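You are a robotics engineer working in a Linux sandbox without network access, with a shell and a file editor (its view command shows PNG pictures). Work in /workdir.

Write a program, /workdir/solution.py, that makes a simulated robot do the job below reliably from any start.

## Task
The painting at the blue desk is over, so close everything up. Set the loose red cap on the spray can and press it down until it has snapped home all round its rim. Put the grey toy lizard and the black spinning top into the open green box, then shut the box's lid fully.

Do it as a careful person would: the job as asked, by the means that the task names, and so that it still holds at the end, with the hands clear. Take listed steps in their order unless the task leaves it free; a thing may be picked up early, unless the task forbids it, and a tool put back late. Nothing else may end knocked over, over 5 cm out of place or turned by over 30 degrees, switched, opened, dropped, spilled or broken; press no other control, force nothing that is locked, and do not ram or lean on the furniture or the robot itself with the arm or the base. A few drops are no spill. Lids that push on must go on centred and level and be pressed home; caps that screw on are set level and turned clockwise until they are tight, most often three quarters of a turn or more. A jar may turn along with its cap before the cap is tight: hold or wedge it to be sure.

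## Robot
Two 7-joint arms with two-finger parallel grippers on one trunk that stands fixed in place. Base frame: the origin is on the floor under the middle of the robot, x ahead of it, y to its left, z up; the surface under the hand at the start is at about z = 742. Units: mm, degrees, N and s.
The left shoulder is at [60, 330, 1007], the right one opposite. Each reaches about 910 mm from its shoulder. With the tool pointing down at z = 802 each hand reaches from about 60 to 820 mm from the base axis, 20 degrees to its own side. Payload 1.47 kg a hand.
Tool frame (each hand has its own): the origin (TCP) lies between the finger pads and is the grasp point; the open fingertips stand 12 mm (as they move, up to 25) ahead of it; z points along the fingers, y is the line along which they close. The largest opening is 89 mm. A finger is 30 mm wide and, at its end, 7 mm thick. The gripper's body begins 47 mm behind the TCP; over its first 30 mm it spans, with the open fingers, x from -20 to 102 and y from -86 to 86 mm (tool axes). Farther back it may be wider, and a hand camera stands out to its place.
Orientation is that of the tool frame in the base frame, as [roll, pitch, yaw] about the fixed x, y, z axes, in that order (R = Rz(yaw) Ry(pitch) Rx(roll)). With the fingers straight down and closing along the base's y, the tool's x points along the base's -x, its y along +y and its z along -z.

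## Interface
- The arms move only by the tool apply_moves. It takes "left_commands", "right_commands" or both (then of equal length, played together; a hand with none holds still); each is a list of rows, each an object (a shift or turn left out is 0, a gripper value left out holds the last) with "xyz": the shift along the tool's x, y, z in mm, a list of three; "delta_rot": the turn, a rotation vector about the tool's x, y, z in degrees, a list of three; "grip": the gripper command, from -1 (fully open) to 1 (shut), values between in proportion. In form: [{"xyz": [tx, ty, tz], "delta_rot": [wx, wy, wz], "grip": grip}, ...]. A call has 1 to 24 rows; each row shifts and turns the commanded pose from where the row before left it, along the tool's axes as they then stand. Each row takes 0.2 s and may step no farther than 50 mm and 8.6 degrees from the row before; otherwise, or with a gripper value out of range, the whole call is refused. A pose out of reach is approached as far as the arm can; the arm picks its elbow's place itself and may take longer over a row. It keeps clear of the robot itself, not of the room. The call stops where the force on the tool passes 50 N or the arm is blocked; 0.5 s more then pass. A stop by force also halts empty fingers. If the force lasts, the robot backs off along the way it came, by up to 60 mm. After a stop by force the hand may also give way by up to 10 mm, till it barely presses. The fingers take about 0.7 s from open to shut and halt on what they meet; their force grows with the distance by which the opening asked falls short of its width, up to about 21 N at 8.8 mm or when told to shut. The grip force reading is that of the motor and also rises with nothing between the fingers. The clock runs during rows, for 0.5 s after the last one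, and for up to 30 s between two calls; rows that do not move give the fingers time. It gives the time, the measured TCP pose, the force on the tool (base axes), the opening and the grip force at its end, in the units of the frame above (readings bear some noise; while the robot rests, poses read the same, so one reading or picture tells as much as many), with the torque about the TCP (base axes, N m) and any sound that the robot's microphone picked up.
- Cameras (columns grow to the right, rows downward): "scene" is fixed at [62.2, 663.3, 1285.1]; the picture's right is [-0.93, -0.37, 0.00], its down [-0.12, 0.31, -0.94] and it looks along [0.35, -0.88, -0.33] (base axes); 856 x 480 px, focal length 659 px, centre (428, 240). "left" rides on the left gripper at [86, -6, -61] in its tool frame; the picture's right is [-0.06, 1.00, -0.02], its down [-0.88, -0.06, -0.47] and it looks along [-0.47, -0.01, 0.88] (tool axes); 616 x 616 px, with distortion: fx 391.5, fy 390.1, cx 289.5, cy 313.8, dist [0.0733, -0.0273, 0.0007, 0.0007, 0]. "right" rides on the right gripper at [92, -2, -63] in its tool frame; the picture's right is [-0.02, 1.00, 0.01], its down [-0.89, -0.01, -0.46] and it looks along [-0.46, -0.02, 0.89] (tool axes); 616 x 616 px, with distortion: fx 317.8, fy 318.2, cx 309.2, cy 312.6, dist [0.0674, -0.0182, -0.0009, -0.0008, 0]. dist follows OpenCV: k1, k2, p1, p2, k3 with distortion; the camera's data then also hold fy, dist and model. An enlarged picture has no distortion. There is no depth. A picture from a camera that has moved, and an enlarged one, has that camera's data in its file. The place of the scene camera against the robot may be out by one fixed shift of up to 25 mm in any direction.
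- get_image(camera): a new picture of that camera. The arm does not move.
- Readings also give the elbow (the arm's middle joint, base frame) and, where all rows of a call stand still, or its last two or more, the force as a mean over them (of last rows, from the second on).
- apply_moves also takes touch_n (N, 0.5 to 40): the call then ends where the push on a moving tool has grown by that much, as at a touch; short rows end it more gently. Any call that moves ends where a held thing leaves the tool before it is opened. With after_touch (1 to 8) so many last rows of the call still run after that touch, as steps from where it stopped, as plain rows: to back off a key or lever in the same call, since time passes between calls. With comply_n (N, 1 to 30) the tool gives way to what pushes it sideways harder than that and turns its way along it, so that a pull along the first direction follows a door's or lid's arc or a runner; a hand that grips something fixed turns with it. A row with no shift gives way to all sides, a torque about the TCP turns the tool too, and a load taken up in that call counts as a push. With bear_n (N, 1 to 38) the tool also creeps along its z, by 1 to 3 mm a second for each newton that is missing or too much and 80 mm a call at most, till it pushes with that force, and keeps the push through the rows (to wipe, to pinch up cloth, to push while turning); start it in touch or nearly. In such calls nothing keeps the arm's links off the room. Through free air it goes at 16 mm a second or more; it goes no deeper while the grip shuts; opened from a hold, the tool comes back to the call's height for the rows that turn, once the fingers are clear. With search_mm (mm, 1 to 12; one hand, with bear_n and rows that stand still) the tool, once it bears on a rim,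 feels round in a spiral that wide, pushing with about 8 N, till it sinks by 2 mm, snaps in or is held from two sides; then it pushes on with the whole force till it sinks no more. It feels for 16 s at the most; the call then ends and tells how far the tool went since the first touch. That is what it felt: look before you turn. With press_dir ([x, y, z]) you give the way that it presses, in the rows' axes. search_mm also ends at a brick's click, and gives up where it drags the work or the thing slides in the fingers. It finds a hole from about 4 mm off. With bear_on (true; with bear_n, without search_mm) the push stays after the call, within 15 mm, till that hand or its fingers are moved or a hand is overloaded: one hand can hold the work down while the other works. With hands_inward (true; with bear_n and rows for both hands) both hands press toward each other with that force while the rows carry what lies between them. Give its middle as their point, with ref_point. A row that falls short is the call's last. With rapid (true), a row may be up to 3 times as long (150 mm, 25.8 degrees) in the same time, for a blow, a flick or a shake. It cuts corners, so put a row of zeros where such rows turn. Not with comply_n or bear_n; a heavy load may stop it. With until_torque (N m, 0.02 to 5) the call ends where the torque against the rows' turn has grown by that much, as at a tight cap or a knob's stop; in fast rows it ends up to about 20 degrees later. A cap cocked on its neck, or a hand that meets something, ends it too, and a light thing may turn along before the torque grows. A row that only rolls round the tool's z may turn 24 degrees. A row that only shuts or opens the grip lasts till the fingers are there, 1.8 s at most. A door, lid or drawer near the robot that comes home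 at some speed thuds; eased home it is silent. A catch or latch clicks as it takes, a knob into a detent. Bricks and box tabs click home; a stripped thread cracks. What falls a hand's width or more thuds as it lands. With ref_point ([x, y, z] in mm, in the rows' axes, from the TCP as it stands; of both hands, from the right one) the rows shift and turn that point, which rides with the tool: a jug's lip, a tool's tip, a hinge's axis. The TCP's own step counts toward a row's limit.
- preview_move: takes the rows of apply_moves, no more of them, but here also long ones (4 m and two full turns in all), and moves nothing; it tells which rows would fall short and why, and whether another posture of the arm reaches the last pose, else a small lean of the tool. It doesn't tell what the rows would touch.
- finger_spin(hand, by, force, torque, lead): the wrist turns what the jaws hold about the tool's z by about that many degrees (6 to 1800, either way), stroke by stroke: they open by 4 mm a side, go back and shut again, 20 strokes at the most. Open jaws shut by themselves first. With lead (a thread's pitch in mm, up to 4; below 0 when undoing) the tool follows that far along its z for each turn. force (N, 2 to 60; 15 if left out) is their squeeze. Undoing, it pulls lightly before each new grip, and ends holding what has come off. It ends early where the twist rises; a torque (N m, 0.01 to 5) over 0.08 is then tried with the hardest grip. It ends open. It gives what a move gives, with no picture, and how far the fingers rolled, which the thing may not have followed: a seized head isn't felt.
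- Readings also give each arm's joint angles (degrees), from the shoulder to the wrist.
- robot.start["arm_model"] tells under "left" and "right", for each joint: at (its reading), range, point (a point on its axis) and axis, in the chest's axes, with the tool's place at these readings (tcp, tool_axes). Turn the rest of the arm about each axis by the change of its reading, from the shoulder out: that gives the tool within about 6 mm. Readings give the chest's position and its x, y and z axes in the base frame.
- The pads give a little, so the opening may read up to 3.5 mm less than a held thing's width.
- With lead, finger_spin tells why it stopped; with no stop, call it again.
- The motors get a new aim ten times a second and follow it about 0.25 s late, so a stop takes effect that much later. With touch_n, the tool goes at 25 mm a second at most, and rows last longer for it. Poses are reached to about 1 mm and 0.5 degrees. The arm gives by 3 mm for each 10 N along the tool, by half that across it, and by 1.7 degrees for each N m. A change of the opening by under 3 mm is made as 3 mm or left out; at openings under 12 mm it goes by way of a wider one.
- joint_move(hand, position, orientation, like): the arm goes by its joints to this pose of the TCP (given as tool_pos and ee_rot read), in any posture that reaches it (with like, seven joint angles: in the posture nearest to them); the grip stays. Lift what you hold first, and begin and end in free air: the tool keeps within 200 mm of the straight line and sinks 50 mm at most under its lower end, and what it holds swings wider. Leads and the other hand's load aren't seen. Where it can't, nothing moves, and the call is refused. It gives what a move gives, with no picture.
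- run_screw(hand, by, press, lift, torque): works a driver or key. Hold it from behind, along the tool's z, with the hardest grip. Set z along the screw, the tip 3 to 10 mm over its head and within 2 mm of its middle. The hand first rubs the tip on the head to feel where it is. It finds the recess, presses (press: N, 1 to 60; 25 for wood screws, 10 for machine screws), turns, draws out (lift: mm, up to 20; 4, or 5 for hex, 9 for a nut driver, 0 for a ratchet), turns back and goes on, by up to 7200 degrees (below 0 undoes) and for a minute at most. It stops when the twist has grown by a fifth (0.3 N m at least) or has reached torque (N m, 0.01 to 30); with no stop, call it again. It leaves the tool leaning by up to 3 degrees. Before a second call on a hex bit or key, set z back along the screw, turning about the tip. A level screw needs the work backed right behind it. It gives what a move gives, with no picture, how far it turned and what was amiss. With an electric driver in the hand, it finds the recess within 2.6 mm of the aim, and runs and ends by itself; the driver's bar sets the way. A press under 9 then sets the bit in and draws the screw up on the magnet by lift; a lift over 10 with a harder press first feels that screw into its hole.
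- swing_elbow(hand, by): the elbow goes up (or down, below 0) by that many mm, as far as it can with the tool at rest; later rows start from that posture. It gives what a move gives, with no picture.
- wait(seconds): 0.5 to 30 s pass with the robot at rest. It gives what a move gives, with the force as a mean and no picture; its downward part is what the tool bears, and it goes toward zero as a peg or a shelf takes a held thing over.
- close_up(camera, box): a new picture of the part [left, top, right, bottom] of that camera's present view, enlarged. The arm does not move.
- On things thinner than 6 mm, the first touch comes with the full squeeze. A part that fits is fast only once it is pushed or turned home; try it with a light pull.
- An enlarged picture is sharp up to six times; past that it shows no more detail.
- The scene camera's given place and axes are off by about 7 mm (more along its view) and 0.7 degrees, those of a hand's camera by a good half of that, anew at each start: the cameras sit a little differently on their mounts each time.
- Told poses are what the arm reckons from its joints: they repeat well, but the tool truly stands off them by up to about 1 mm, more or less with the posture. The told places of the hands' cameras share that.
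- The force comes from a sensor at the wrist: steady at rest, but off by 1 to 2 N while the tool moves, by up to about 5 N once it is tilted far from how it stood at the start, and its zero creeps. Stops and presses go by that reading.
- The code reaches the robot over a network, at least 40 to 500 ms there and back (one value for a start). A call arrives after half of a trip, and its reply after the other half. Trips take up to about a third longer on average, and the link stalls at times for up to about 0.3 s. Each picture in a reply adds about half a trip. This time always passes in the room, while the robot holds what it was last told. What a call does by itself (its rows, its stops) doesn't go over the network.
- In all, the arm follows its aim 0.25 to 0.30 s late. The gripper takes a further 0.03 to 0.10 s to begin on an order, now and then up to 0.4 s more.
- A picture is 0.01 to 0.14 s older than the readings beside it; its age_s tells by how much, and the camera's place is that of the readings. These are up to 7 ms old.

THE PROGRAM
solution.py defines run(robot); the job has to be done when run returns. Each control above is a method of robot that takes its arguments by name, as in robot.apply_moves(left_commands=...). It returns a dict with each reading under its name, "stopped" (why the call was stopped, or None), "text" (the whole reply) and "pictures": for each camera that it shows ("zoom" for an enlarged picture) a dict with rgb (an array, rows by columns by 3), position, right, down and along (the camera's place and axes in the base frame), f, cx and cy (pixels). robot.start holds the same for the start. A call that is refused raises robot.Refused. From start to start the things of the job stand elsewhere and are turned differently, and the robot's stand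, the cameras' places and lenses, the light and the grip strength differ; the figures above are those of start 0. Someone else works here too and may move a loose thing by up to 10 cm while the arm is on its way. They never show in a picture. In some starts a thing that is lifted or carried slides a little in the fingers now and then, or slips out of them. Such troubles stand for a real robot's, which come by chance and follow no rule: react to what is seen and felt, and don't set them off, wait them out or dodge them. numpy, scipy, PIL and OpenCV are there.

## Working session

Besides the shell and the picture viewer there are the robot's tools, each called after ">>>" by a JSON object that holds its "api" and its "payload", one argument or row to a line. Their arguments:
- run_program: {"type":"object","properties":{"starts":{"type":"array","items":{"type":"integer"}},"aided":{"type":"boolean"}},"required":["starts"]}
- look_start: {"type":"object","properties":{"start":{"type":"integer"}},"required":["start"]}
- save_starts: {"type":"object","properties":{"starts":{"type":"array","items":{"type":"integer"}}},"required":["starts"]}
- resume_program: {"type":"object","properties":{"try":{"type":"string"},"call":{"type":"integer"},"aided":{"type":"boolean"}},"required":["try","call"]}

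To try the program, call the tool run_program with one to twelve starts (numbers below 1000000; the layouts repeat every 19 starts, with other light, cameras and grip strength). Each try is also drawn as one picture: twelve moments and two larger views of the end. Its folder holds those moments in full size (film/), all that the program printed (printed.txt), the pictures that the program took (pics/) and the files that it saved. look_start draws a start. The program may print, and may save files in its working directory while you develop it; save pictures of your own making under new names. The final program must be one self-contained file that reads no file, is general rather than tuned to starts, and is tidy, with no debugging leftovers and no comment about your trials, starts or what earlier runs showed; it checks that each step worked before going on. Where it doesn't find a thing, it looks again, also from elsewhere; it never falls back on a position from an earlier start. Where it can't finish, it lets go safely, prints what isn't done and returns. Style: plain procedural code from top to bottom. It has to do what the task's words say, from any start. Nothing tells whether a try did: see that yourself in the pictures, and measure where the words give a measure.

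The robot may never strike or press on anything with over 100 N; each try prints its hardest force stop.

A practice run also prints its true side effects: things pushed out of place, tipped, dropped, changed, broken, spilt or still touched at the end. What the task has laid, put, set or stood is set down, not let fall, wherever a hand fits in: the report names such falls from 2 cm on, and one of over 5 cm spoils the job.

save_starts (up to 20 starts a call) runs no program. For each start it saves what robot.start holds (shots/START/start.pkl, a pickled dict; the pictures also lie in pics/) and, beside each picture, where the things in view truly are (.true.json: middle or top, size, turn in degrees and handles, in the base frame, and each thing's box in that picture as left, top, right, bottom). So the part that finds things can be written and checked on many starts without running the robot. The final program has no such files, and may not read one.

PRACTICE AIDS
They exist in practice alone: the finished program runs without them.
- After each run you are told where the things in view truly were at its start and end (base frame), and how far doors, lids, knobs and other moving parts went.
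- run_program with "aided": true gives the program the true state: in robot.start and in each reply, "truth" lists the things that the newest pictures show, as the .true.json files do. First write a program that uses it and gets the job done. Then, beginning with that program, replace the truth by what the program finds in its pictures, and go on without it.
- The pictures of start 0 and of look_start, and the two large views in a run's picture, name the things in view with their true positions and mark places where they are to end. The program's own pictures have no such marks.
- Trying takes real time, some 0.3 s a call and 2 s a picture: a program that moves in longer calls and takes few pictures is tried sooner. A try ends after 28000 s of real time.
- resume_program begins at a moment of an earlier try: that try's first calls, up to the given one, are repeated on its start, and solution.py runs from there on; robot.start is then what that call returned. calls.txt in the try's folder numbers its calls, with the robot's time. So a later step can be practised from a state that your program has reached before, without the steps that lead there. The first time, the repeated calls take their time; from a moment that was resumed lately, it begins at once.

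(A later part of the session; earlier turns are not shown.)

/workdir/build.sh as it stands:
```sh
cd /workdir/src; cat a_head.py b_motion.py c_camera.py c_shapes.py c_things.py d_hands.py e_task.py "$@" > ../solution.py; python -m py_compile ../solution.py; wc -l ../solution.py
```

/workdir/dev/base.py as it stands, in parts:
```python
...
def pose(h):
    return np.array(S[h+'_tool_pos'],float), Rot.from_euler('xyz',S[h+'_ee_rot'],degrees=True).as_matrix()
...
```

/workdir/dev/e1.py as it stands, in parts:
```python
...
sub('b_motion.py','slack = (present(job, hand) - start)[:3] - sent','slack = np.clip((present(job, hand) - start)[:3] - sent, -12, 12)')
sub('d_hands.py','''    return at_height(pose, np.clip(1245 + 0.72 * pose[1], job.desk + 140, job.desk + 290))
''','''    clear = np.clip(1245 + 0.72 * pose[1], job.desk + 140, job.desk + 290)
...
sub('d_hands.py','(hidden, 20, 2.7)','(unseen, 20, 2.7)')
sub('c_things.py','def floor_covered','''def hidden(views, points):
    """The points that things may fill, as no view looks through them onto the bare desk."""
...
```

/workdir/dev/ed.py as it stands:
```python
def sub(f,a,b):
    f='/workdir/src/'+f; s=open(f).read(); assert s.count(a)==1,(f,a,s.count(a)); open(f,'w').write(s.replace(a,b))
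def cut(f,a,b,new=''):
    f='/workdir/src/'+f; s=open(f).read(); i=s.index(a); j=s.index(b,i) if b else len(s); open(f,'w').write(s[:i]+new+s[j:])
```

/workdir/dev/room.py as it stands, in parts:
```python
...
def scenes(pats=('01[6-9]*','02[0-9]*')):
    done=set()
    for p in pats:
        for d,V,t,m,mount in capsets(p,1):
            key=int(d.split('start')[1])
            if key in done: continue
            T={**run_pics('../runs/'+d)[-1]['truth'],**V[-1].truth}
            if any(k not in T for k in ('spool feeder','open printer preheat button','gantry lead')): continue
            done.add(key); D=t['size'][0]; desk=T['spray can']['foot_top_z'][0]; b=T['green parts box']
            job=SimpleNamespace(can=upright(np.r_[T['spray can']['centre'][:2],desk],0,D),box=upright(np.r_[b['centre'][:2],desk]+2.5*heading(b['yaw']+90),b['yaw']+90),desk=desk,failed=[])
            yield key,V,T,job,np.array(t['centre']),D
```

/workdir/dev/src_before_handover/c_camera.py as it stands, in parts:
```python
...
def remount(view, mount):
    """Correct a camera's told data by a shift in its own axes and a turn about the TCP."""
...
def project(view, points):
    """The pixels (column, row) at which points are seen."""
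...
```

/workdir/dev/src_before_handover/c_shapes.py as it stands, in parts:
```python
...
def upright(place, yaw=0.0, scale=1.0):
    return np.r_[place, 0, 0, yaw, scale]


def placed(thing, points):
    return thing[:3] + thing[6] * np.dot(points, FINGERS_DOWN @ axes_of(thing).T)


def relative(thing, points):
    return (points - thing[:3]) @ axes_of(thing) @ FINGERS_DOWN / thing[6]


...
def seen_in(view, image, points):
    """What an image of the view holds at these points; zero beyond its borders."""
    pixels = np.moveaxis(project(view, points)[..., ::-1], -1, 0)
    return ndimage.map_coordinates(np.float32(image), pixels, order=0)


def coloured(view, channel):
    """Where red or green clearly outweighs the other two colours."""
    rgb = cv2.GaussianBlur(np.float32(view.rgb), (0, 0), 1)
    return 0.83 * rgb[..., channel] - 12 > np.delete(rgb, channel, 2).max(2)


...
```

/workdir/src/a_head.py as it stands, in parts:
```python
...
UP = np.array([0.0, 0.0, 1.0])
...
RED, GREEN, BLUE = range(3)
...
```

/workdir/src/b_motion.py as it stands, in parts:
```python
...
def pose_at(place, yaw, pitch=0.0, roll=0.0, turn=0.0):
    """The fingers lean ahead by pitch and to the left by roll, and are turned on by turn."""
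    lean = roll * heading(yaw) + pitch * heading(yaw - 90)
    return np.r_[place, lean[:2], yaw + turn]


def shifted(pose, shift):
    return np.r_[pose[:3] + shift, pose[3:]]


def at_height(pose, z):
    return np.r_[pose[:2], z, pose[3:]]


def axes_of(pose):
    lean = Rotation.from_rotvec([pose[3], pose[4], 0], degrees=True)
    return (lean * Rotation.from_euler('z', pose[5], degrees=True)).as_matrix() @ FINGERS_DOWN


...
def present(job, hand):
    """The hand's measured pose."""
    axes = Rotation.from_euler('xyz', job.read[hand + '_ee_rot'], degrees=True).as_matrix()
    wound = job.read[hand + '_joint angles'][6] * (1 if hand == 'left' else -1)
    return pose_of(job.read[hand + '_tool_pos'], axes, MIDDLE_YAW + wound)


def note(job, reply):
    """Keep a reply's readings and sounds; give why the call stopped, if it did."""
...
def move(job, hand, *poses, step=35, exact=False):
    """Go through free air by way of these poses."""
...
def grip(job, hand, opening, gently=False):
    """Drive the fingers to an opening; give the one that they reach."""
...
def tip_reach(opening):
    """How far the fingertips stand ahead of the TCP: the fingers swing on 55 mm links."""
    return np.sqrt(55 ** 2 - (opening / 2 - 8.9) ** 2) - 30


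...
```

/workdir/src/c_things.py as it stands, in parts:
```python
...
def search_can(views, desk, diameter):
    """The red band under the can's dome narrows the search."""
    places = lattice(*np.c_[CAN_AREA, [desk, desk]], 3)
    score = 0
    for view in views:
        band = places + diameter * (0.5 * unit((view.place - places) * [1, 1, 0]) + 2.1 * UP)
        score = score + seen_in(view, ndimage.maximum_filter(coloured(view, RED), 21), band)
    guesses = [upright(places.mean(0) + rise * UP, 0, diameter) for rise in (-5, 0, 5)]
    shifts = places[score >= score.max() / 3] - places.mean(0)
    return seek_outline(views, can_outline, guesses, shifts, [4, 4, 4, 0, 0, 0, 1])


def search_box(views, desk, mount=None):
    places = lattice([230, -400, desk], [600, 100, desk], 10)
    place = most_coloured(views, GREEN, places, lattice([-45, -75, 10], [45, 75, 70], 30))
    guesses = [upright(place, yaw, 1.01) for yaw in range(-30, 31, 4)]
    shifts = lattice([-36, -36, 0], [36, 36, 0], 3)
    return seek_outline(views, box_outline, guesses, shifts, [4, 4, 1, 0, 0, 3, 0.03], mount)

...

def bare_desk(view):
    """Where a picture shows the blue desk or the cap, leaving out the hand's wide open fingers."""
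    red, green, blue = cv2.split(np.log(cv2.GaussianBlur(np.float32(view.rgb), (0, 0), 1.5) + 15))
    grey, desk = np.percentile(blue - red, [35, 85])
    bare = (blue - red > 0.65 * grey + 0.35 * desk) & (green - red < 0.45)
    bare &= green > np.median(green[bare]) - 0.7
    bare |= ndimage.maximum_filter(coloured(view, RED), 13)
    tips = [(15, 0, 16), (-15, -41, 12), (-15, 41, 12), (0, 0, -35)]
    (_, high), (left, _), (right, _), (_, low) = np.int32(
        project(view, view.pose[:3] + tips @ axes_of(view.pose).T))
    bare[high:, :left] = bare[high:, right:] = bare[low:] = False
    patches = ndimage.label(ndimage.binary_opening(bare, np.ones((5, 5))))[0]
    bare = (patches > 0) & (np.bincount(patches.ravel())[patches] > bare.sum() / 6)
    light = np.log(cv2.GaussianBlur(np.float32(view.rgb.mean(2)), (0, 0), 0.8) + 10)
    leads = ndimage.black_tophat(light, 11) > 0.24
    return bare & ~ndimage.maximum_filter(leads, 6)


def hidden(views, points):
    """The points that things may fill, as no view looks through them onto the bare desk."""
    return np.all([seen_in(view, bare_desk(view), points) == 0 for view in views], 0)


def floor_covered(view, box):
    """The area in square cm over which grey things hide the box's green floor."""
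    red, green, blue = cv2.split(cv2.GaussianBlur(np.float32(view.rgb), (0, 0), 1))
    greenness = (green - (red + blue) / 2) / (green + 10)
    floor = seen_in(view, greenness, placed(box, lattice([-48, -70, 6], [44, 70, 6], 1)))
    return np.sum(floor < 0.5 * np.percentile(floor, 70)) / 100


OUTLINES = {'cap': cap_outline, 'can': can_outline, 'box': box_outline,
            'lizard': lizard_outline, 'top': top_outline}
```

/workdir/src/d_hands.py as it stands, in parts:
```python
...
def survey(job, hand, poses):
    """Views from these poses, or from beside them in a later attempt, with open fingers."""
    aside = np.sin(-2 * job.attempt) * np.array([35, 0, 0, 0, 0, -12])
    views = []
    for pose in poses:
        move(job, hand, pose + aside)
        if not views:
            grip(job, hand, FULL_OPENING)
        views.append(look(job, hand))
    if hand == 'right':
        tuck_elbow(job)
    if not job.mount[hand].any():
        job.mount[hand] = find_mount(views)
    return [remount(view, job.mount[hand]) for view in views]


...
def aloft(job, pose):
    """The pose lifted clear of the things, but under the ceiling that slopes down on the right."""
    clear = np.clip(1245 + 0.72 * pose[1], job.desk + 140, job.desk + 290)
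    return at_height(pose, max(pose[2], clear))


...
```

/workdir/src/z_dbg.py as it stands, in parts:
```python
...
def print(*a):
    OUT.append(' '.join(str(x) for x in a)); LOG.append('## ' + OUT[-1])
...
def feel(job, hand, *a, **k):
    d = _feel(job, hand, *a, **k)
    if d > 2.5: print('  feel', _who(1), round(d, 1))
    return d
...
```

View /tmp/a.png

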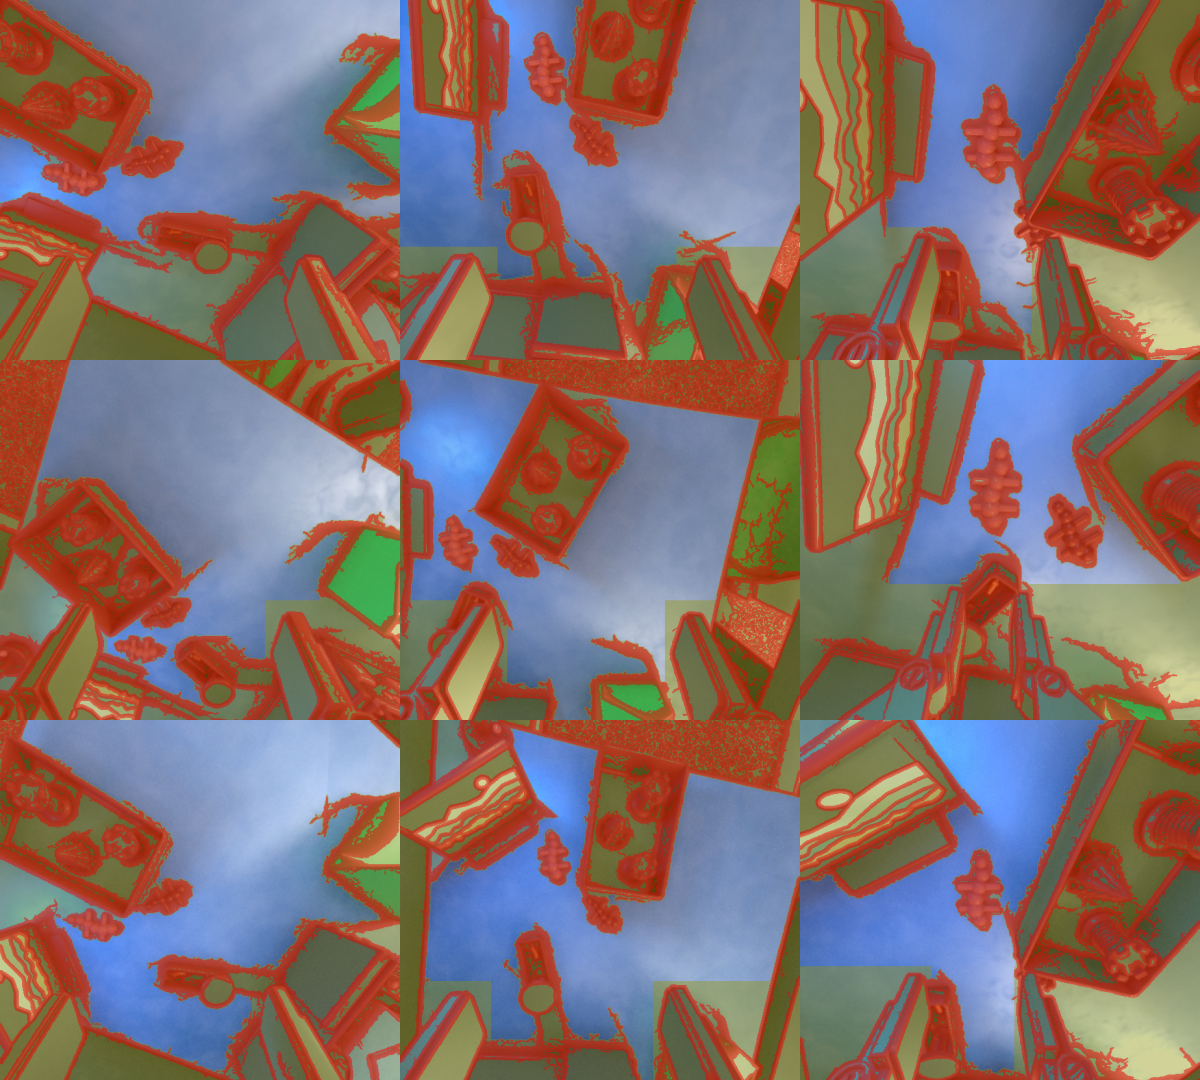

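```bash
cd /workdir/dev && grep -n -m1 -B3 "conf pick_up lizard" ../runs/025_start31/log.txt | cut -c1-120; cat > ../src/z_test.py <<'EOF'

def run(robot):
    np.set_printoptions(precision=1, suppress=True, linewidth=200)
    job = SimpleNamespace(robot=robot, read=dict(robot.start), heard='', holder=None)
    note(job, robot.wait(seconds=0.5))
    def liz():
        t = max([t for t in robot.get_image(camera='right')['truth'] if t['name'] == 'toy lizard'], key=lambda t: t['centre'][0])
        return upright(t['centre'], t['yaw'] + 180), t
    L, t = liz(); desk = t['foot_top_z'][0]; print(t)
    for name, along, side, turn, width, op in (('tail', -28.5, 3.7, 0, 12, 22), ('head', 35, -0.5, 0, 16, 27), ('long', 0, 1, -94, 68, 78), ('legs', 14, 0, 0, 40, 48)):
        for up in (0, 2.5, 4.5, 6.5):
            L, t = liz()
            g = pose_at(at_height(placed(L, [along, side, 0]), desk + tip_reach(width)), L[5] + turn)
            try:
                move(job, 'right', at_height(present(job, 'right'), desk + 110), at_height(g, desk + 110)); grip(job, 'right', op)
                move(job, 'right', shifted(g, 25 * UP), exact=True)
                d = feel(job, 'right', shifted(g, -5 * UP), force=3, step=3)
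                if up: move(job, 'right', shifted(g, up * UP), exact=True)
                w = grip(job, 'right', width - 12, gently=True); p = present(job, 'right'); F = job.read['right_wrist_force']
                move(job, 'right', shifted(p, 15 * UP)); _, t2 = liz()
                print(name, up, 'left', round(d, 1), 'tip', round(p[2] - tip_reach(w) - desk, 1), 'w', w, F, np.subtract(t2['centre'], t['centre']), t2['tilt'], t2['yaw'] - t['yaw'])
                move(job, 'right', shifted(p, UP)); grip(job, 'right', op, gently=True)
            except Trouble as e: print(name, up, e)
            move(job, 'right', shifted(g, 60 * UP))
EOF
bash ../build.sh z_test.py
```

```text
209-205 apply_moves right t285.4 [719.8, -379.3, 971.4] [-180.0, 0.2, -65.8] w48.3 F[0.0, 0.4, -0.1] q[-159, -52, 124, 5
210-206 apply_moves right t290.0 [719.9, -379.0, 874.5] [-180.0, 0.2, -65.7] w48.3 F[0.3, 0.5, -0.1] q[-154, -55, 126, 6
211-208 get_image right  
212:##   conf pick_up lizard [ 0.4 -1.1  0.3] 81
1102 ../solution.py
```

>>> {"api": "resume_program", "payload": {
  "try": "025_start31",
  "call": 206,
  "aided": true
}}

```text
start 31: the program ran to its end; ended at 524 s after 203 calls; force stops 0; side effects: critter was pushed out of place; picture: runs/026_start31/film.png
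truly, at the start (base frame, mm): spray can middle [423.0, 91.0, 838.0], turned 114.0 degrees; toy lizard middle [727.0, -393.0, 749.0], turned -66.0 degrees; green parts box inside top [437.0, -90.0, 747.0], turned -84.0 degrees; spinning top middle [700.0, -243.0, 770.0], turned -47.0 degrees; green parts box lid middle [486.0, -85.0, 914.0], turned to 112.0 degrees (shut 0.0, open 112.0); green parts box middle [435.0, -90.0, 802.0], turned -84.0 degrees; spool feeder dry button middle [564.0, -130.0, 779.0], slid to -0.0 (shut 0.0, open 3.0); spool feeder lid middle [707.0, 67.0, 936.0], turned to -0.0 degrees (shut 0.0, open 72.0); filament spool middle [719.0, -64.0, 867.0], turned 1.0 degrees; lid middle [474.0, 212.0, 771.0], turned -84.0 degrees; model tower middle [564.0, -450.0, 777.0], turned -79.0 degrees; gantry lead middle [537.0, 309.0, 824.0]
truly, at the end (base frame, mm): spray can middle [425.0, 90.0, 838.0], turned 114.0 degrees; toy lizard middle [719.0, -401.0, 749.0], turned -80.0 degrees; green parts box inside top [437.0, -90.0, 747.0], turned -84.0 degrees; spinning top middle [700.0, -243.0, 770.0], turned -47.0 degrees; green parts box lid middle [486.0, -85.0, 914.0], turned to 112.0 degrees (shut 0.0, open 112.0); toy lizard middle [678.0, -358.0, 749.0], turned -61.0 degrees; brass nozzle middle [708.0, -292.0, 752.0], turned -71.0 degrees; relief picture middle [789.0, -476.0, 791.0], turned -112.0 degrees; nozzle tray middle [704.0, -266.0, 758.0], turned -81.0 degrees; model tree middle [615.0, -489.0, 781.0], turned -39.0 degrees; model tower middle [564.0, -450.0, 777.0], turned -79.0 degrees; black tray middle [594.0, -493.0, 769.0], turned -79.0 degrees; model tower middle [584.0, -544.0, 777.0], turned 1.0 degrees; light bar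 middle [876.0, -561.0, 875.0], turned -70.0 degrees; lid middle [425.0, 90.0, 925.0], turned -84.0 degrees; open printer preheat button middle [413.0, 328.0, 770.0], slid to -0.0 (shut 0.0, open 3.0)
truly, parts that move: green parts box lid turns from 0 (shut) to 112 (open) degrees: 112 at the start, 112 to 112 on the way, 112 at the end; spool feeder dry button slides from 0 (shut) to 3 (open) mm: -0 at the start, -0 to -0 on the way, -0 at the end; spool feeder lid turns from 0 (shut) to 72 (open) degrees: -0 at the start, -0 to -0 on the way, -0 at the end; open printer preheat button slides from 0 (shut) to 3 (open) mm: -0 at the start, -0 to -0 on the way, -0 at the end; open printer stop button slides from 0 (shut) to 3 (open) mm: -0 at the start, -0 to -0 on the way, -0 at the end; open printer start button slides from 0 (shut) to 3 (open) mm: -0 at the start, -0 to -0 on the way, -0 at the end; open printer next file button slides from 0 (shut) to 3 (open) mm: -0 at the start, -0 to -0 on the way, -0 at the end; open printer power switch turns from 0 (shut) to 50 (open) degrees: 50 at the start, 50 to 50 on the way, 50 at the end
{'name': 'toy lizard', 'centre': [727.0, -393.0, 749.0], 'size': [68.0, 40.0, 11.0], 'yaw': -66.0, 'tilt': 0, 'foot_top_z': [744.0, 755.0]}
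tail 0 left 16.4 tip 11.9 w 0.0 [0.2, 0.2, -0.3] [-4. -2.  0.] 0 0.0
tail 2.5 what was held has slipped from the fingers
tail 4.5 what was held has slipped from the fingers
tail 6.5 what was held has slipped from the fingers
head 0 left 8.5 tip 3.4 w 22.1 [0.1, 0.0, 0.0] [ 0.  0. 15.] 0 0.0
head 2.5 left 8.0 tip 3.5 w 22.1 [-0.1, 0.5, 4.0] [-1.  0. 12.] 0 0.0
head 4.5 left 8.2 tip 4.3 w 22.1 [0.3, 0.1, -0.1] [ 0.  0. 15.] 0 0.0
head 6.5 left 8.3 tip 6.0 w 22.1 [0.2, 0.1, -0.2] [-1.  0. 15.] 0 -1.0
long 0 left 2.4 tip 0.2 w 69.1 [-1.9, 0.7, 4.9] [ 0.  1. 12.] 0 0.0
long 2.5 left 2.2 tip 2.7 w 69.1 [0.4, 0.2, 0.1] [-1. -1. 15.] 0 0.0
long 4.5 left 2.4 tip 4.9 w 69.1 [0.3, 0.4, 0.5] [ 0.  1. 15.] 0 0.0
long 6.5 left 2.7 tip 6.7 w 69.1 [0.4, 0.3, 0.4] [-1.  1. 16.] 0 0.0
legs 0 left 15.1 tip 10.5 w 28.5 [1.0, 0.6, 2.4] [0. 0. 0.] 0 0.0
legs 2.5 what was held has slipped from the fingers
legs 4.5 what was held has slipped from the fingers
legs 6.5 left 15.3 tip 11.0 w 30.1 [-4.8, -0.9, 16.4] [7. 2. 0.] 0 -4.0
```

```bash
cd /workdir/dev && export OMP_NUM_THREADS=1 && rm -rf src_before_map && cp -r ../src src_before_map && python - <<'EOF'
from ed import *
cut('c_things.py','def bare_desk','def floor_covered','''def bare_desk(view):
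    """Where a picture shows the cap or the desk, which is blue, wide and free of edges.
    The hand's wide open fingers and thin dark leads are left out."""
    shade = cv2.GaussianBlur(np.log(np.float32(view.rgb) + 20), (0, 0), 1.2)
    steep = np.linalg.norm(np.gradient(shade, axis=(0, 1)), axis=(0, 3))
    steep /= np.percentile(steep, 30)
    even = ~ndimage.binary_propagation(steep > 8, mask=steep > 3.2)
    tips = [(15, 0, 16), (-15, -41, 12), (-15, 41, 12), (0, 0, -35)]
    (_, high), (left, _), (right, _), (_, low) = np.int32(
        project(view, view.pose[:3] + tips @ axes_of(view.pose).T))
    even[high:, :left] = even[high:, right:] = even[low:] = False

    patches, count = ndimage.label(ndimage.minimum_filter(even, 5))
    blue = ndimage.mean(shade[..., BLUE] - shade[..., :BLUE].max(2), patches, range(count + 1))
    sizes = np.bincount(patches[patches > 0]) * (blue > 0.1)
    bare = ndimage.maximum_filter((sizes > sizes.max() / 5)[patches], 9)
    bare |= ndimage.maximum_filter(coloured(view, RED), 13)
    return bare & ~ndimage.maximum_filter(ndimage.black_tophat(shade.mean(2), 11) > 0.17, 6)


def hidden(views, points):
    """The points that things may fill, as no view looks through them onto the bare desk."""
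    return np.all([seen_in(view, view.bare, points) == 0 for view in views], 0)


''')
sub('d_hands.py','''    return [remount(view, job.mount[hand]) for view in views]
''','''    for view in views:
        view.bare = bare_desk(remount(view, job.mount[hand]))
    return views


def look_down_on(job, name, toy):
    """A view from straight over a toy, which shows best how much room there is round it."""
    view, = survey(job, 'right', [aloft(job, pose_at(toy[:3] + [0, 60, 0], 90, -22))])
    outline = placed(toy, OUTLINES[name](relative(toy, view.place))[:, 0])
    shape = cv2.fillConvexPoly(np.zeros(view.bare.shape),
                               cv2.convexHull(np.int32(project(view, outline))), 1)
    view.bare |= ndimage.maximum_filter(shape, 11) > 0
    return view
''')
s=open('room.py').read().replace("            yield key","            for v in V: v.bare=bare_desk(v)\n            yield key"); open('room.py','w').write(s)
s=open('t_hid.py').read().replace("    corner=","    for v in V: v.bare=bare_desk(v)\n    corner="); open('t_hid.py','w').write(s)
EOF
python t_hid.py
```

```text
(no output)
```

View /tmp/a.png

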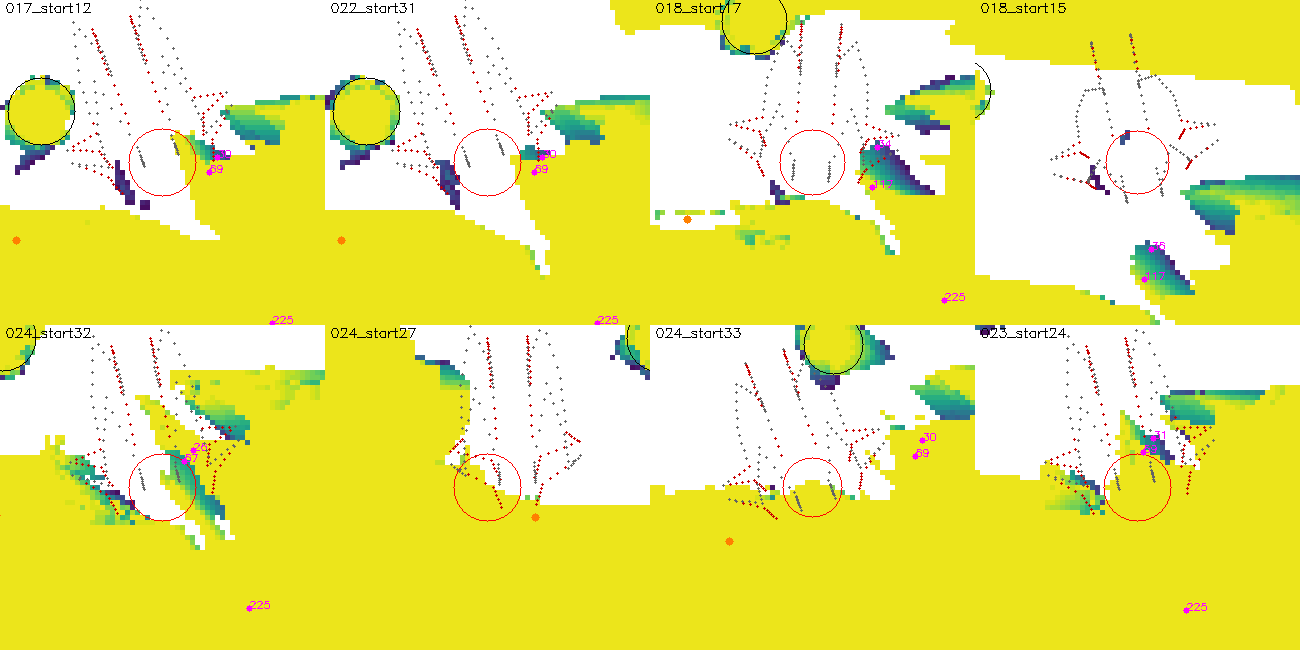

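```bash
cd /workdir && ls && ls src dev runs && wc -l src/* && cat build.sh && cat src/a_head.py src/b_motion.py
```

```text
__pycache__
build.sh
dev
pics
runs
shots
solution.py
src
start0
tab.py
v
dev:
base.py
cam.py
capsets.py
clear.pkl
conf.py
cover.py
data.py
drops.py
e1.py
ed.py
inhand.py
kin.py
lay.py
lg.py
mont.py
mounts.pkl
mounts_joint.pkl
mounts_sift.pkl
o1.txt
old_hands.py
old_things.py
opt_box.py
opt_box2.py
opt_box3.py
opt_box4.py
pv.py
room.py
seg.py
show.py
sift_camera.py
simarm.py
sm.py
src_before_flow
src_before_handover
src_before_map
t1.py
t2.py
t_block.py
t_box0.py
t_box1.py
t_cal.py
t_cal2.py
t_cal3.py
t_cap.py
t_cap0.py
t_cap23.py
t_clear.py
t_clear2.py
t_clear3.py
t_edge.py
t_find.py
t_fing.py
t_fing2.py
t_free.py
t_hid.py
t_hollow.py
t_in.py
t_joint.py
t_lbox.py
t_liz.py
t_liz2.py
t_mask.py
t_mount.py
t_near.py
t_near2.py
t_null.py
t_plan.py
t_prof.py
t_ref.py
t_rel.py
t_room.py
t_top0.py
t_toys.py

runs:
002_start0
003_start5
004_start5
005_start0
006_start0
007_start0
008_start0
011_start0
012_start0
013_start0
013_start1
014_start14
014_start16
014_start2
014_start3
015_start0
015_start1
015_start10
015_start11
015_start14
015_start4
015_start5
015_start6
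016_start14
016_start7
017_start12
017_start13
017_start15
017_start7
017_start8
017_start9
018_start15
018_start17
018_start18
018_start9
019_start19
019_start20
019_start21
019_start22
020_start20
020_start22
021_start20
021_start22
022_start23
022_start24
022_start27
022_start31
023_start24
023_start25
023_start26
023_start27
023_start28
023_start29
024_start26
024_start27
024_start28
024_start30
024_start32
024_start33
025_start31
025_start33
025_start36
025_start38
026_start31

src:
a_head.py
b_motion.py
c_camera.py
c_shapes.py
c_things.py
c_truth.py
d_hands.py
d_task0.py
e_task.py
z_dbg.py
z_test.py
   32 src/a_head.py
  174 src/b_motion.py
  123 src/c_camera.py
   73 src/c_shapes.py
  207 src/c_things.py
    7 src/c_truth.py
  164 src/d_hands.py
  165 src/d_task0.py
  319 src/e_task.py
   96 src/z_dbg.py
   24 src/z_test.py
 1384 total
cd /workdir/src; cat a_head.py b_motion.py c_camera.py c_shapes.py c_things.py d_hands.py e_task.py "$@" > ../solution.py; python -m py_compile ../solution.py; wc -l ../solution.py
"""Cap the spray can, put the grey lizard and the spinning top into the green box, and shut it.

The left hand does the cap, the right hand the toys and the box's lid. Things are found by
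fitting simple models to pictures of the hand cameras. Units: mm, degrees, N; base frame.
"""
from itertools import product
from types import SimpleNamespace

import cv2
import numpy as np
from scipy import ndimage
from scipy.spatial import cKDTree
from scipy.spatial.transform import Rotation

UP = np.array([0.0, 0.0, 1.0])
FINGERS_DOWN = np.diag([-1.0, 1.0, -1.0])
FULL_OPENING = 88.7
SHOULDER = {'left': np.array([60.0, 330.0, 1007.0]), 'right': np.array([60.0, -330.0, 1007.0])}
ARM_LENGTH, WRIST_TO_TCP = 718, 247
RED, GREEN, BLUE = range(3)
MIDDLE_YAW = 145.0  # a hand's yaw with its wrist in the middle of its one turn of travel
ROUGH_DESK = 742.0  # only seeds the first search, which measures the desk's height
CAN_AREA = (200, -200), (620, 400)  # the part of the desk that the left hand reaches
TOY_AREA = (190, -720), (880, 40)  # the part that the right hand reaches
PLAY = {'cap': 12, 'lizard': 8, 'top': 12}  # by how much the fingers open wider than the thing
TOPPLED = 60  # a cap that leans more than this is turned upright with both hands
ATTEMPTS = 10


class Trouble(Exception):
    """A step cannot go on as planned."""


# ---------------------------------------------------------------- moving the hands
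# A pose is [x, y, z, lean_x, lean_y, yaw]: fingers down, turned by yaw, then leant over by a
# level rotation vector. At yaw 0 the hand's camera is on the robot's side and looks ahead.

def heading(yaw):
    return np.array([np.cos(np.radians(yaw)), np.sin(np.radians(yaw)), 0.0])


def bearing(way):
    return np.degrees(np.arctan2(way[1], way[0]))


def pose_at(place, yaw, pitch=0.0, roll=0.0, turn=0.0):
    """The fingers lean ahead by pitch and to the left by roll, and are turned on by turn."""
    lean = roll * heading(yaw) + pitch * heading(yaw - 90)
    return np.r_[place, lean[:2], yaw + turn]


def shifted(pose, shift):
    return np.r_[pose[:3] + shift, pose[3:]]


def at_height(pose, z):
    return np.r_[pose[:2], z, pose[3:]]


def axes_of(pose):
    lean = Rotation.from_rotvec([pose[3], pose[4], 0], degrees=True)
    return (lean * Rotation.from_euler('z', pose[5], degrees=True)).as_matrix() @ FINGERS_DOWN


def pose_of(place, axes, near_yaw):
    hinge = np.cross(-UP, axes[:, 2])
    sine = np.linalg.norm(hinge) + 1e-12
    lean = hinge / sine * np.arctan2(sine, -axes[2, 2])
    yaw = bearing(-Rotation.from_rotvec(-lean).apply(axes[:, 0]))
    return np.r_[place, np.degrees(lean[:2]), (yaw - near_yaw + 180) % 360 + near_yaw - 180]


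def lean_of(pose):
    return np.hypot(pose[3], pose[4])


def moved(rider, start, end):
    """Where a pose or a thing ends up that rides along with a move from start to end."""
    turn = axes_of(end) @ axes_of(start).T
    place = end[:3] + turn @ (rider[:3] - start[:3])
    return np.r_[pose_of(place, turn @ axes_of(rider), rider[5]), rider[6:]]


def present(job, hand):
    """The hand's measured pose."""
    axes = Rotation.from_euler('xyz', job.read[hand + '_ee_rot'], degrees=True).as_matrix()
    wound = job.read[hand + '_joint angles'][6] * (1 if hand == 'left' else -1)
    return pose_of(job.read[hand + '_tool_pos'], axes, MIDDLE_YAW + wound)


def note(job, reply):
    """Keep a reply's readings and sounds; give why the call stopped, if it did."""
    job.read.update(reply)
    job.heard += str(reply.get('heard') or '')
    if 'left the tool' in (reply['stopped'] or ''):
        job.holder = None
        raise Trouble('what was held has slipped from the fingers')
    return reply['stopped']


def play(job, hand, rows, **options):
    for first in range(0, len(rows), 24):
        stopped = note(job, job.robot.apply_moves(**{hand + '_commands': rows[first:first + 24]},
                                                  **options))
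        if stopped:
            return stopped
    return None


def rows_along(poses, step):
    rows = []
    for start, end in zip(poses, poses[1:]):
        way = end - start
        count = int(max(np.linalg.norm(way[:3]) / step, np.linalg.norm(way[3:]) / 8)) + 1
        line = np.linspace(start, end, count + 1)
        for here, there in zip(line, line[1:]):
            back = axes_of(here).T
            turn = Rotation.from_matrix(back @ axes_of(there)).as_rotvec(degrees=True)
            rows.append({'xyz': (back @ (there - here)[:3]).tolist(), 'delta_rot': turn.tolist()})
    return rows


def is_at(job, hand, pose, within):
    miss = present(job, hand) - pose
    return np.linalg.norm(miss[:3]) < within and np.linalg.norm(miss[3:]) < within / 2


def in_reach(hand, pose):
    """The pose, with the fingers leaning outward if the wrist cannot get that far."""
    arm = pose[:3] - WRIST_TO_TCP * axes_of(pose)[:, 2] - SHOULDER[hand]
    lean = np.degrees(max(np.linalg.norm(arm) - ARM_LENGTH, 0) / WRIST_TO_TCP)
    return pose + np.r_[0, 0, 0, lean * heading(bearing(arm) - 90)]


def move(job, hand, *poses, step=35, exact=False):
    """Go through free air by way of these poses."""
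    poses = [in_reach(hand, pose) for pose in poses]
    stopped = play(job, hand, rows_along([present(job, hand), *poses], step))
    for _ in range(2):
        if not stopped and not is_at(job, hand, poses[-1], 0.8 if exact else 5):
            stopped = play(job, hand, rows_along([present(job, hand), poses[-1]], step))
    if stopped or not is_at(job, hand, poses[-1], 8):
        raise Trouble(stopped or f'the {hand} hand cannot reach {np.round(poses[-1][:3])}')


def feel(job, hand, *poses, force=4, step=4):
    """Go slowly till something is touched; give the distance left to the last pose."""
    poses = [in_reach(hand, pose) for pose in poses]
    play(job, hand, rows_along([present(job, hand), *poses], step), touch_n=force)
    return np.linalg.norm((poses[-1] - present(job, hand))[:3])


def press(job, hand, force, sound):
    """From a touch, push straight down till the sound is heard or the force is met; ease off."""
    start, sent = present(job, hand), np.zeros(3)
    back = axes_of(start).T
    rest = job.read[hand + '_wrist_force'][2]
    heard = job.heard.count(sound)
    for _ in range(30):
        was_heard = job.heard.count(sound) > heard
        shift = np.r_[(start - present(job, hand))[:2], -2.0]
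        if play(job, hand, [{'xyz': (back @ shift).tolist()}, {}, {}]):
            return
        sent += shift
        push = job.read[hand + '_wrist_force'][2] - min(rest, 2)
        if was_heard or push > force or start[2] - present(job, hand)[2] > 14:
            break
    slack = np.clip((present(job, hand) - start)[:3] - sent, -12, 12)
    play(job, hand, [{'xyz': (back @ slack / 4).tolist()}] * 4)


def grip(job, hand, opening, gently=False):
    """Drive the fingers to an opening; give the one that they reach."""
    now = job.read[hand + '_grip_width']
    count = int(abs(opening - now) / 3.2) if gently else 1
    widths = np.linspace(now, opening, max(count, 1) + 1)[1:]
    play(job, hand, [{'grip': float(np.clip(1 - 2 * w / FULL_OPENING, -1, 1))} for w in widths])
    return job.read[hand + '_grip_width']


def tip_reach(opening):
    """How far the fingertips stand ahead of the TCP: the fingers swing on 55 mm links."""
    return np.sqrt(55 ** 2 - (opening / 2 - 8.9) ** 2) - 30


def tuck_elbow(job, swivel=60):
    """Lean the right elbow inward, away from the sloping ceiling on that side."""
    pose = present(job, 'right')
    line = pose[:3] - WRIST_TO_TCP * axes_of(pose)[:, 2] - SHOULDER['right']
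    inward = np.cross(UP, line) / np.linalg.norm(line[:2])
    upward = np.cross(line, inward) / np.linalg.norm(line)
    elbow = job.read['right_elbow'] - SHOULDER['right']
    radius = np.hypot(elbow @ inward, elbow @ upward)
    rise = (radius * np.cos(np.radians(swivel)) - elbow @ upward) * upward[2]
    if elbow @ inward > 15 and abs(rise) > 25:
        note(job, job.robot.swing_elbow(hand='right', by=float(rise)))


def unwind(job, hand):
    """Turn a wrist that is wound to the wrong end of its travel nearly once round."""
    if present(job, hand)[5] > 220:
        for _ in range(2):
            play(job, hand, [{'delta_rot': [0, 0, 10]}] * 15)
            if hand == 'right':
                tuck_elbow(job)
```

```bash
cd /workdir && cat src/c_camera.py src/c_shapes.py
```

```text
# ---------------------------------------------------------------- the hand cameras

def view_of(picture, pose, mount):
    """A picture, taken with the hand at pose, with its camera's data and its edges."""
    lens = np.array([[picture['f'], 0, picture['cx']],
                     [0, picture.get('fy', picture['f']), picture['cy']], [0, 0, 1]], float)
    rgb = np.ascontiguousarray(picture['rgb'], np.uint8)
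    view = SimpleNamespace(
        rgb=rgb, edges=edges_of(rgb), pose=pose, lens=lens,
        dist=np.array(picture.get('dist', np.zeros(5)), float),
        told_place=np.array(picture['position'], float),
        told_axes=np.column_stack([picture[name] for name in ('right', 'down', 'along')]))
    return remount(view, mount)


def remount(view, mount):
    """Correct a camera's told data by a shift in its own axes and a turn about the TCP."""
    turn = cv2.Rodrigues(view.told_axes @ np.radians(mount[3:]))[0]
    tcp = view.pose[:3]
    view.place = tcp + turn @ (view.told_place + view.told_axes @ mount[:3] - tcp)
    view.axes = turn @ view.told_axes
    return view


def project(view, points):
    """The pixels (column, row) at which points are seen."""
    local = (points - view.place) @ view.axes
    depth = np.maximum(local[..., 2], 1.0)
    x, y = local[..., 0] / depth, local[..., 1] / depth
    k1, k2, p1, p2, k3 = view.dist
    rr = np.minimum(x * x + y * y, 2.5)
    bulge = 1 + rr * (k1 + rr * (k2 + rr * k3)) + np.clip(2 * (p1 * y + p2 * x), -0.1, 0.1)
    return np.stack([view.lens[0, 0] * (x * bulge + p2 * rr) + view.lens[0, 2],
                     view.lens[1, 1] * (y * bulge + p1 * rr) + view.lens[1, 2]], -1)


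def unit(vectors):
    return vectors / (np.linalg.norm(vectors, axis=-1, keepdims=True) + 1e-12)


def fit(misses, guess, spread, coarse, tries=1):
    """The values that bring most misses under a pixel, beginning with those under coarse.
    spread tells how far each value is likely to lie from the guess."""
    ways = np.diag(spread)[np.nonzero(spread)]
    shifts = np.random.default_rng(0).normal(0, 0.6, (tries, len(ways)))
    shifts[0] = 0
    for shift, scale in product(shifts, np.r_[np.geomspace(coarse, 1, 9), 1, 1, 1]):
        values = guess + shift @ ways
        now = misses(values) / scale
        slopes = np.array([misses(values + way / 1e4) / scale - now for way in ways]) * 1e4
        slopes[:, np.any(np.abs(slopes) > 300 / scale, axis=0)] = 0  # lost their edge
        pull = slopes * 4 / (1 + now ** 2) ** 2
        shift -= np.linalg.solve(pull @ slopes.T + np.eye(len(ways)), pull @ now + shift)
    return max(guess + shifts @ ways, key=lambda values: np.exp(-misses(values) ** 2).sum())


def edges_of(rgb):
    """A search tree of the picture's edge points, by place and direction."""
    shade = cv2.GaussianBlur(np.sqrt(np.float32(rgb) + 25), (0, 0), 1.1)
    slope = cv2.Sobel(shade, -1, 1, 0) + 1j * cv2.Sobel(shade, -1, 0, 1)
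    slope = np.sqrt((slope ** 2).sum(2))
    steep, across = np.abs(slope), np.exp(1j * np.angle(slope))
    grid, step = np.indices(steep.shape), np.array([across.imag, across.real])
    before, after, far_before, far_after = (
        ndimage.map_coordinates(steep, grid + s * step, order=1, cval=99) for s in (-1, 1, -3, 3))
    crest = (steep > before) & (steep > after)
    crest &= steep - np.minimum(far_before, far_after) > 2.5 * np.percentile(steep, 25)
    chains = ndimage.label(crest, np.ones((3, 3)))[0]
    crest &= np.bincount(chains.ravel())[chains] > 10
    rows, columns = grid + step * (after - before) / (4 * steep - 2 * (after + before) + 1e-9)
    return cKDTree(edge_keys(columns + 1j * rows, across)[crest])


def edge_keys(pixel, across):
    return np.stack([pixel.real, pixel.imag, 5 * (across ** 2).real, 5 * (across ** 2).imag], -1)


def gaps(view, dashes):
    """Pixels from each dash (a pair of points) to the nearest edge that runs like it."""
    ends = project(view, dashes) @ [1, 1j]
    middle, across = ends.mean(-1), 1j * np.exp(1j * np.angle(ends[..., 1] - ends[..., 0]))
    far, which = view.edges.query(edge_keys(middle, across), distance_upper_bound=6)
    nearest = view.edges.data[which % view.edges.n, :2] @ [1, 1j]
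    return np.where(far < 6, ((nearest - middle) / across).real, 99)


def dashed(start, end, count):
    line = np.linspace(start, end, count + 1)
    return np.stack([line[:-1], line[1:]], 1)


def likeness(view, dashes, blur):
    """The share of an outline's dashes that lie on edges, give or take blur pixels."""
    return np.exp(-(gaps(view, dashes) / blur) ** 2).mean(-1)


def lattice(low, high, step):
    """Points that fill the block between two corners."""
    lines = [np.arange(a, b + 1e-6, apart) for a, b, apart in np.broadcast(low, high, step)]
    return np.stack(np.meshgrid(*lines, indexing='ij'), -1).reshape(-1, len(low))


def find_mount(views):
    """Where a camera truly sits, from where it sees the pads of its wide open fingers."""
    y = FULL_OPENING / 2
    pad = np.r_[dashed((-15, y, 8), (-15, y, -22), 6), dashed((14.3, y, 8), (14.3, y, -22), 6),
                dashed((-11, y, 12), (11, y, 12), 6), dashed((-11, y, -25.2), (11, y, -25.2), 4),
                dashed((15, y + 7.2, 10), (15, y + 7.2, 3), 3)]
    pads = [(v, v.pose[:3] + np.r_[pad, pad * [1, -1, 1]] @ axes_of(v.pose).T) for v in views]

    def misses(mount):
        return np.concatenate([gaps(remount(view, mount), dashes) for view, dashes in pads])

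    shifts = lattice([-14, -14, -18], [14, 14, 18], 1) * [1, 1, 1.5]
    score = sum(likeness(view, dashes - (shifts @ view.told_axes.T)[:, None, None], 3)
                for view, dashes in pads[::2])
    mounts = [fit(misses, np.r_[shift, 0, 0, 0], [3, 3, 3, 0.2, 0.2, 0.2], 3)
              for shift in shifts[np.argsort(-score)[:8]]]
    mount = max(mounts, key=lambda m: np.mean(np.abs(misses(m)) < 1))
    if np.mean(np.abs(misses(mount)) < 1) < 0.3:
        raise Trouble('a hand camera does not show its fingers')
    return mount


# ---------------------------------------------------------------- fitting shapes to pictures
# A thing is [x, y, z, lean_x, lean_y, yaw, scale]: how a model of it stands in the room.

def upright(place, yaw=0.0, scale=1.0):
    return np.r_[place, 0, 0, yaw, scale]


def placed(thing, points):
    return thing[:3] + thing[6] * np.dot(points, FINGERS_DOWN @ axes_of(thing).T)


def relative(thing, points):
    return (points - thing[:3]) @ axes_of(thing) @ FINGERS_DOWN / thing[6]


def ring(radius, height, angles=range(0, 360, 20)):
    return np.array([[radius * heading(a + side) + height * UP for side in (-1, 1)] for a in angles])


def fit_outline(views, outline, guess, spread, mount=None, tries=4):
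    """Fit a thing to the views' edges; give it and the share of it that each view shows.
    outline(eye) gives the model's dashes as seen from there. Given the camera's mount,
    the turn of that is put right along with the thing."""
    dashes = [outline(relative(guess, view.place)) for view in views]

    def misses(values):
        if mount is not None:
            mount[3:] = values[7:]
            for view in views:
                remount(view, mount)
        return [gaps(view, placed(values[:7], shown)) for view, shown in zip(views, dashes)]

    if mount is not None:
        guess, spread = np.r_[guess, mount[3:]], np.r_[spread, 0.3, 0.3, 0.2]
    values = fit(lambda v: np.concatenate(misses(v)), guess, spread, 4, tries)
    return values[:7], np.array([np.mean(np.abs(miss) < 1.5) for miss in misses(values)])


def seek_outline(views, outline, guesses, shifts, spread, mount=None):
    """Try each guess at each shift, fit the likeliest, and give the best fit."""
    score = np.array([sum(likeness(view, shifts[:, None, None] + placed(
        guess, outline(relative(guess, view.place))[::2]), 3) for view in views)
        for guess in guesses])
    fits = []
    for _ in range(5):
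        guess, shift = np.unravel_index(score.argmax(), score.shape)
        fits.append(fit_outline(views, outline, shifted(guesses[guess], shifts[shift]), spread,
                                tries=1))
        score[guess, np.linalg.norm(shifts - shifts[shift], axis=1) < 7] = 0
    best, _ = max(fits, key=lambda found: found[1].sum())
    return fit_outline(views, outline, best, spread, mount, 8)


def seen_in(view, image, points):
    """What an image of the view holds at these points; zero beyond its borders."""
    pixels = np.moveaxis(project(view, points)[..., ::-1], -1, 0)
    return ndimage.map_coordinates(np.float32(image), pixels, order=0)


def coloured(view, channel):
    """Where red or green clearly outweighs the other two colours."""
    rgb = cv2.GaussianBlur(np.float32(view.rgb), (0, 0), 1)
    return 0.83 * rgb[..., channel] - 12 > np.delete(rgb, channel, 2).max(2)


def most_coloured(views, channel, places, body):
    """The one of these places round which the points of body show the colour most."""
    score = sum(seen_in(view, coloured(view, channel), places[:, None] + body).mean(1)
                for view in views)
    near = np.linalg.norm(places - places[score.argmax()], axis=1) < 40
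    return places[near & (score >= 0.95 * score.max())].mean(0)
```

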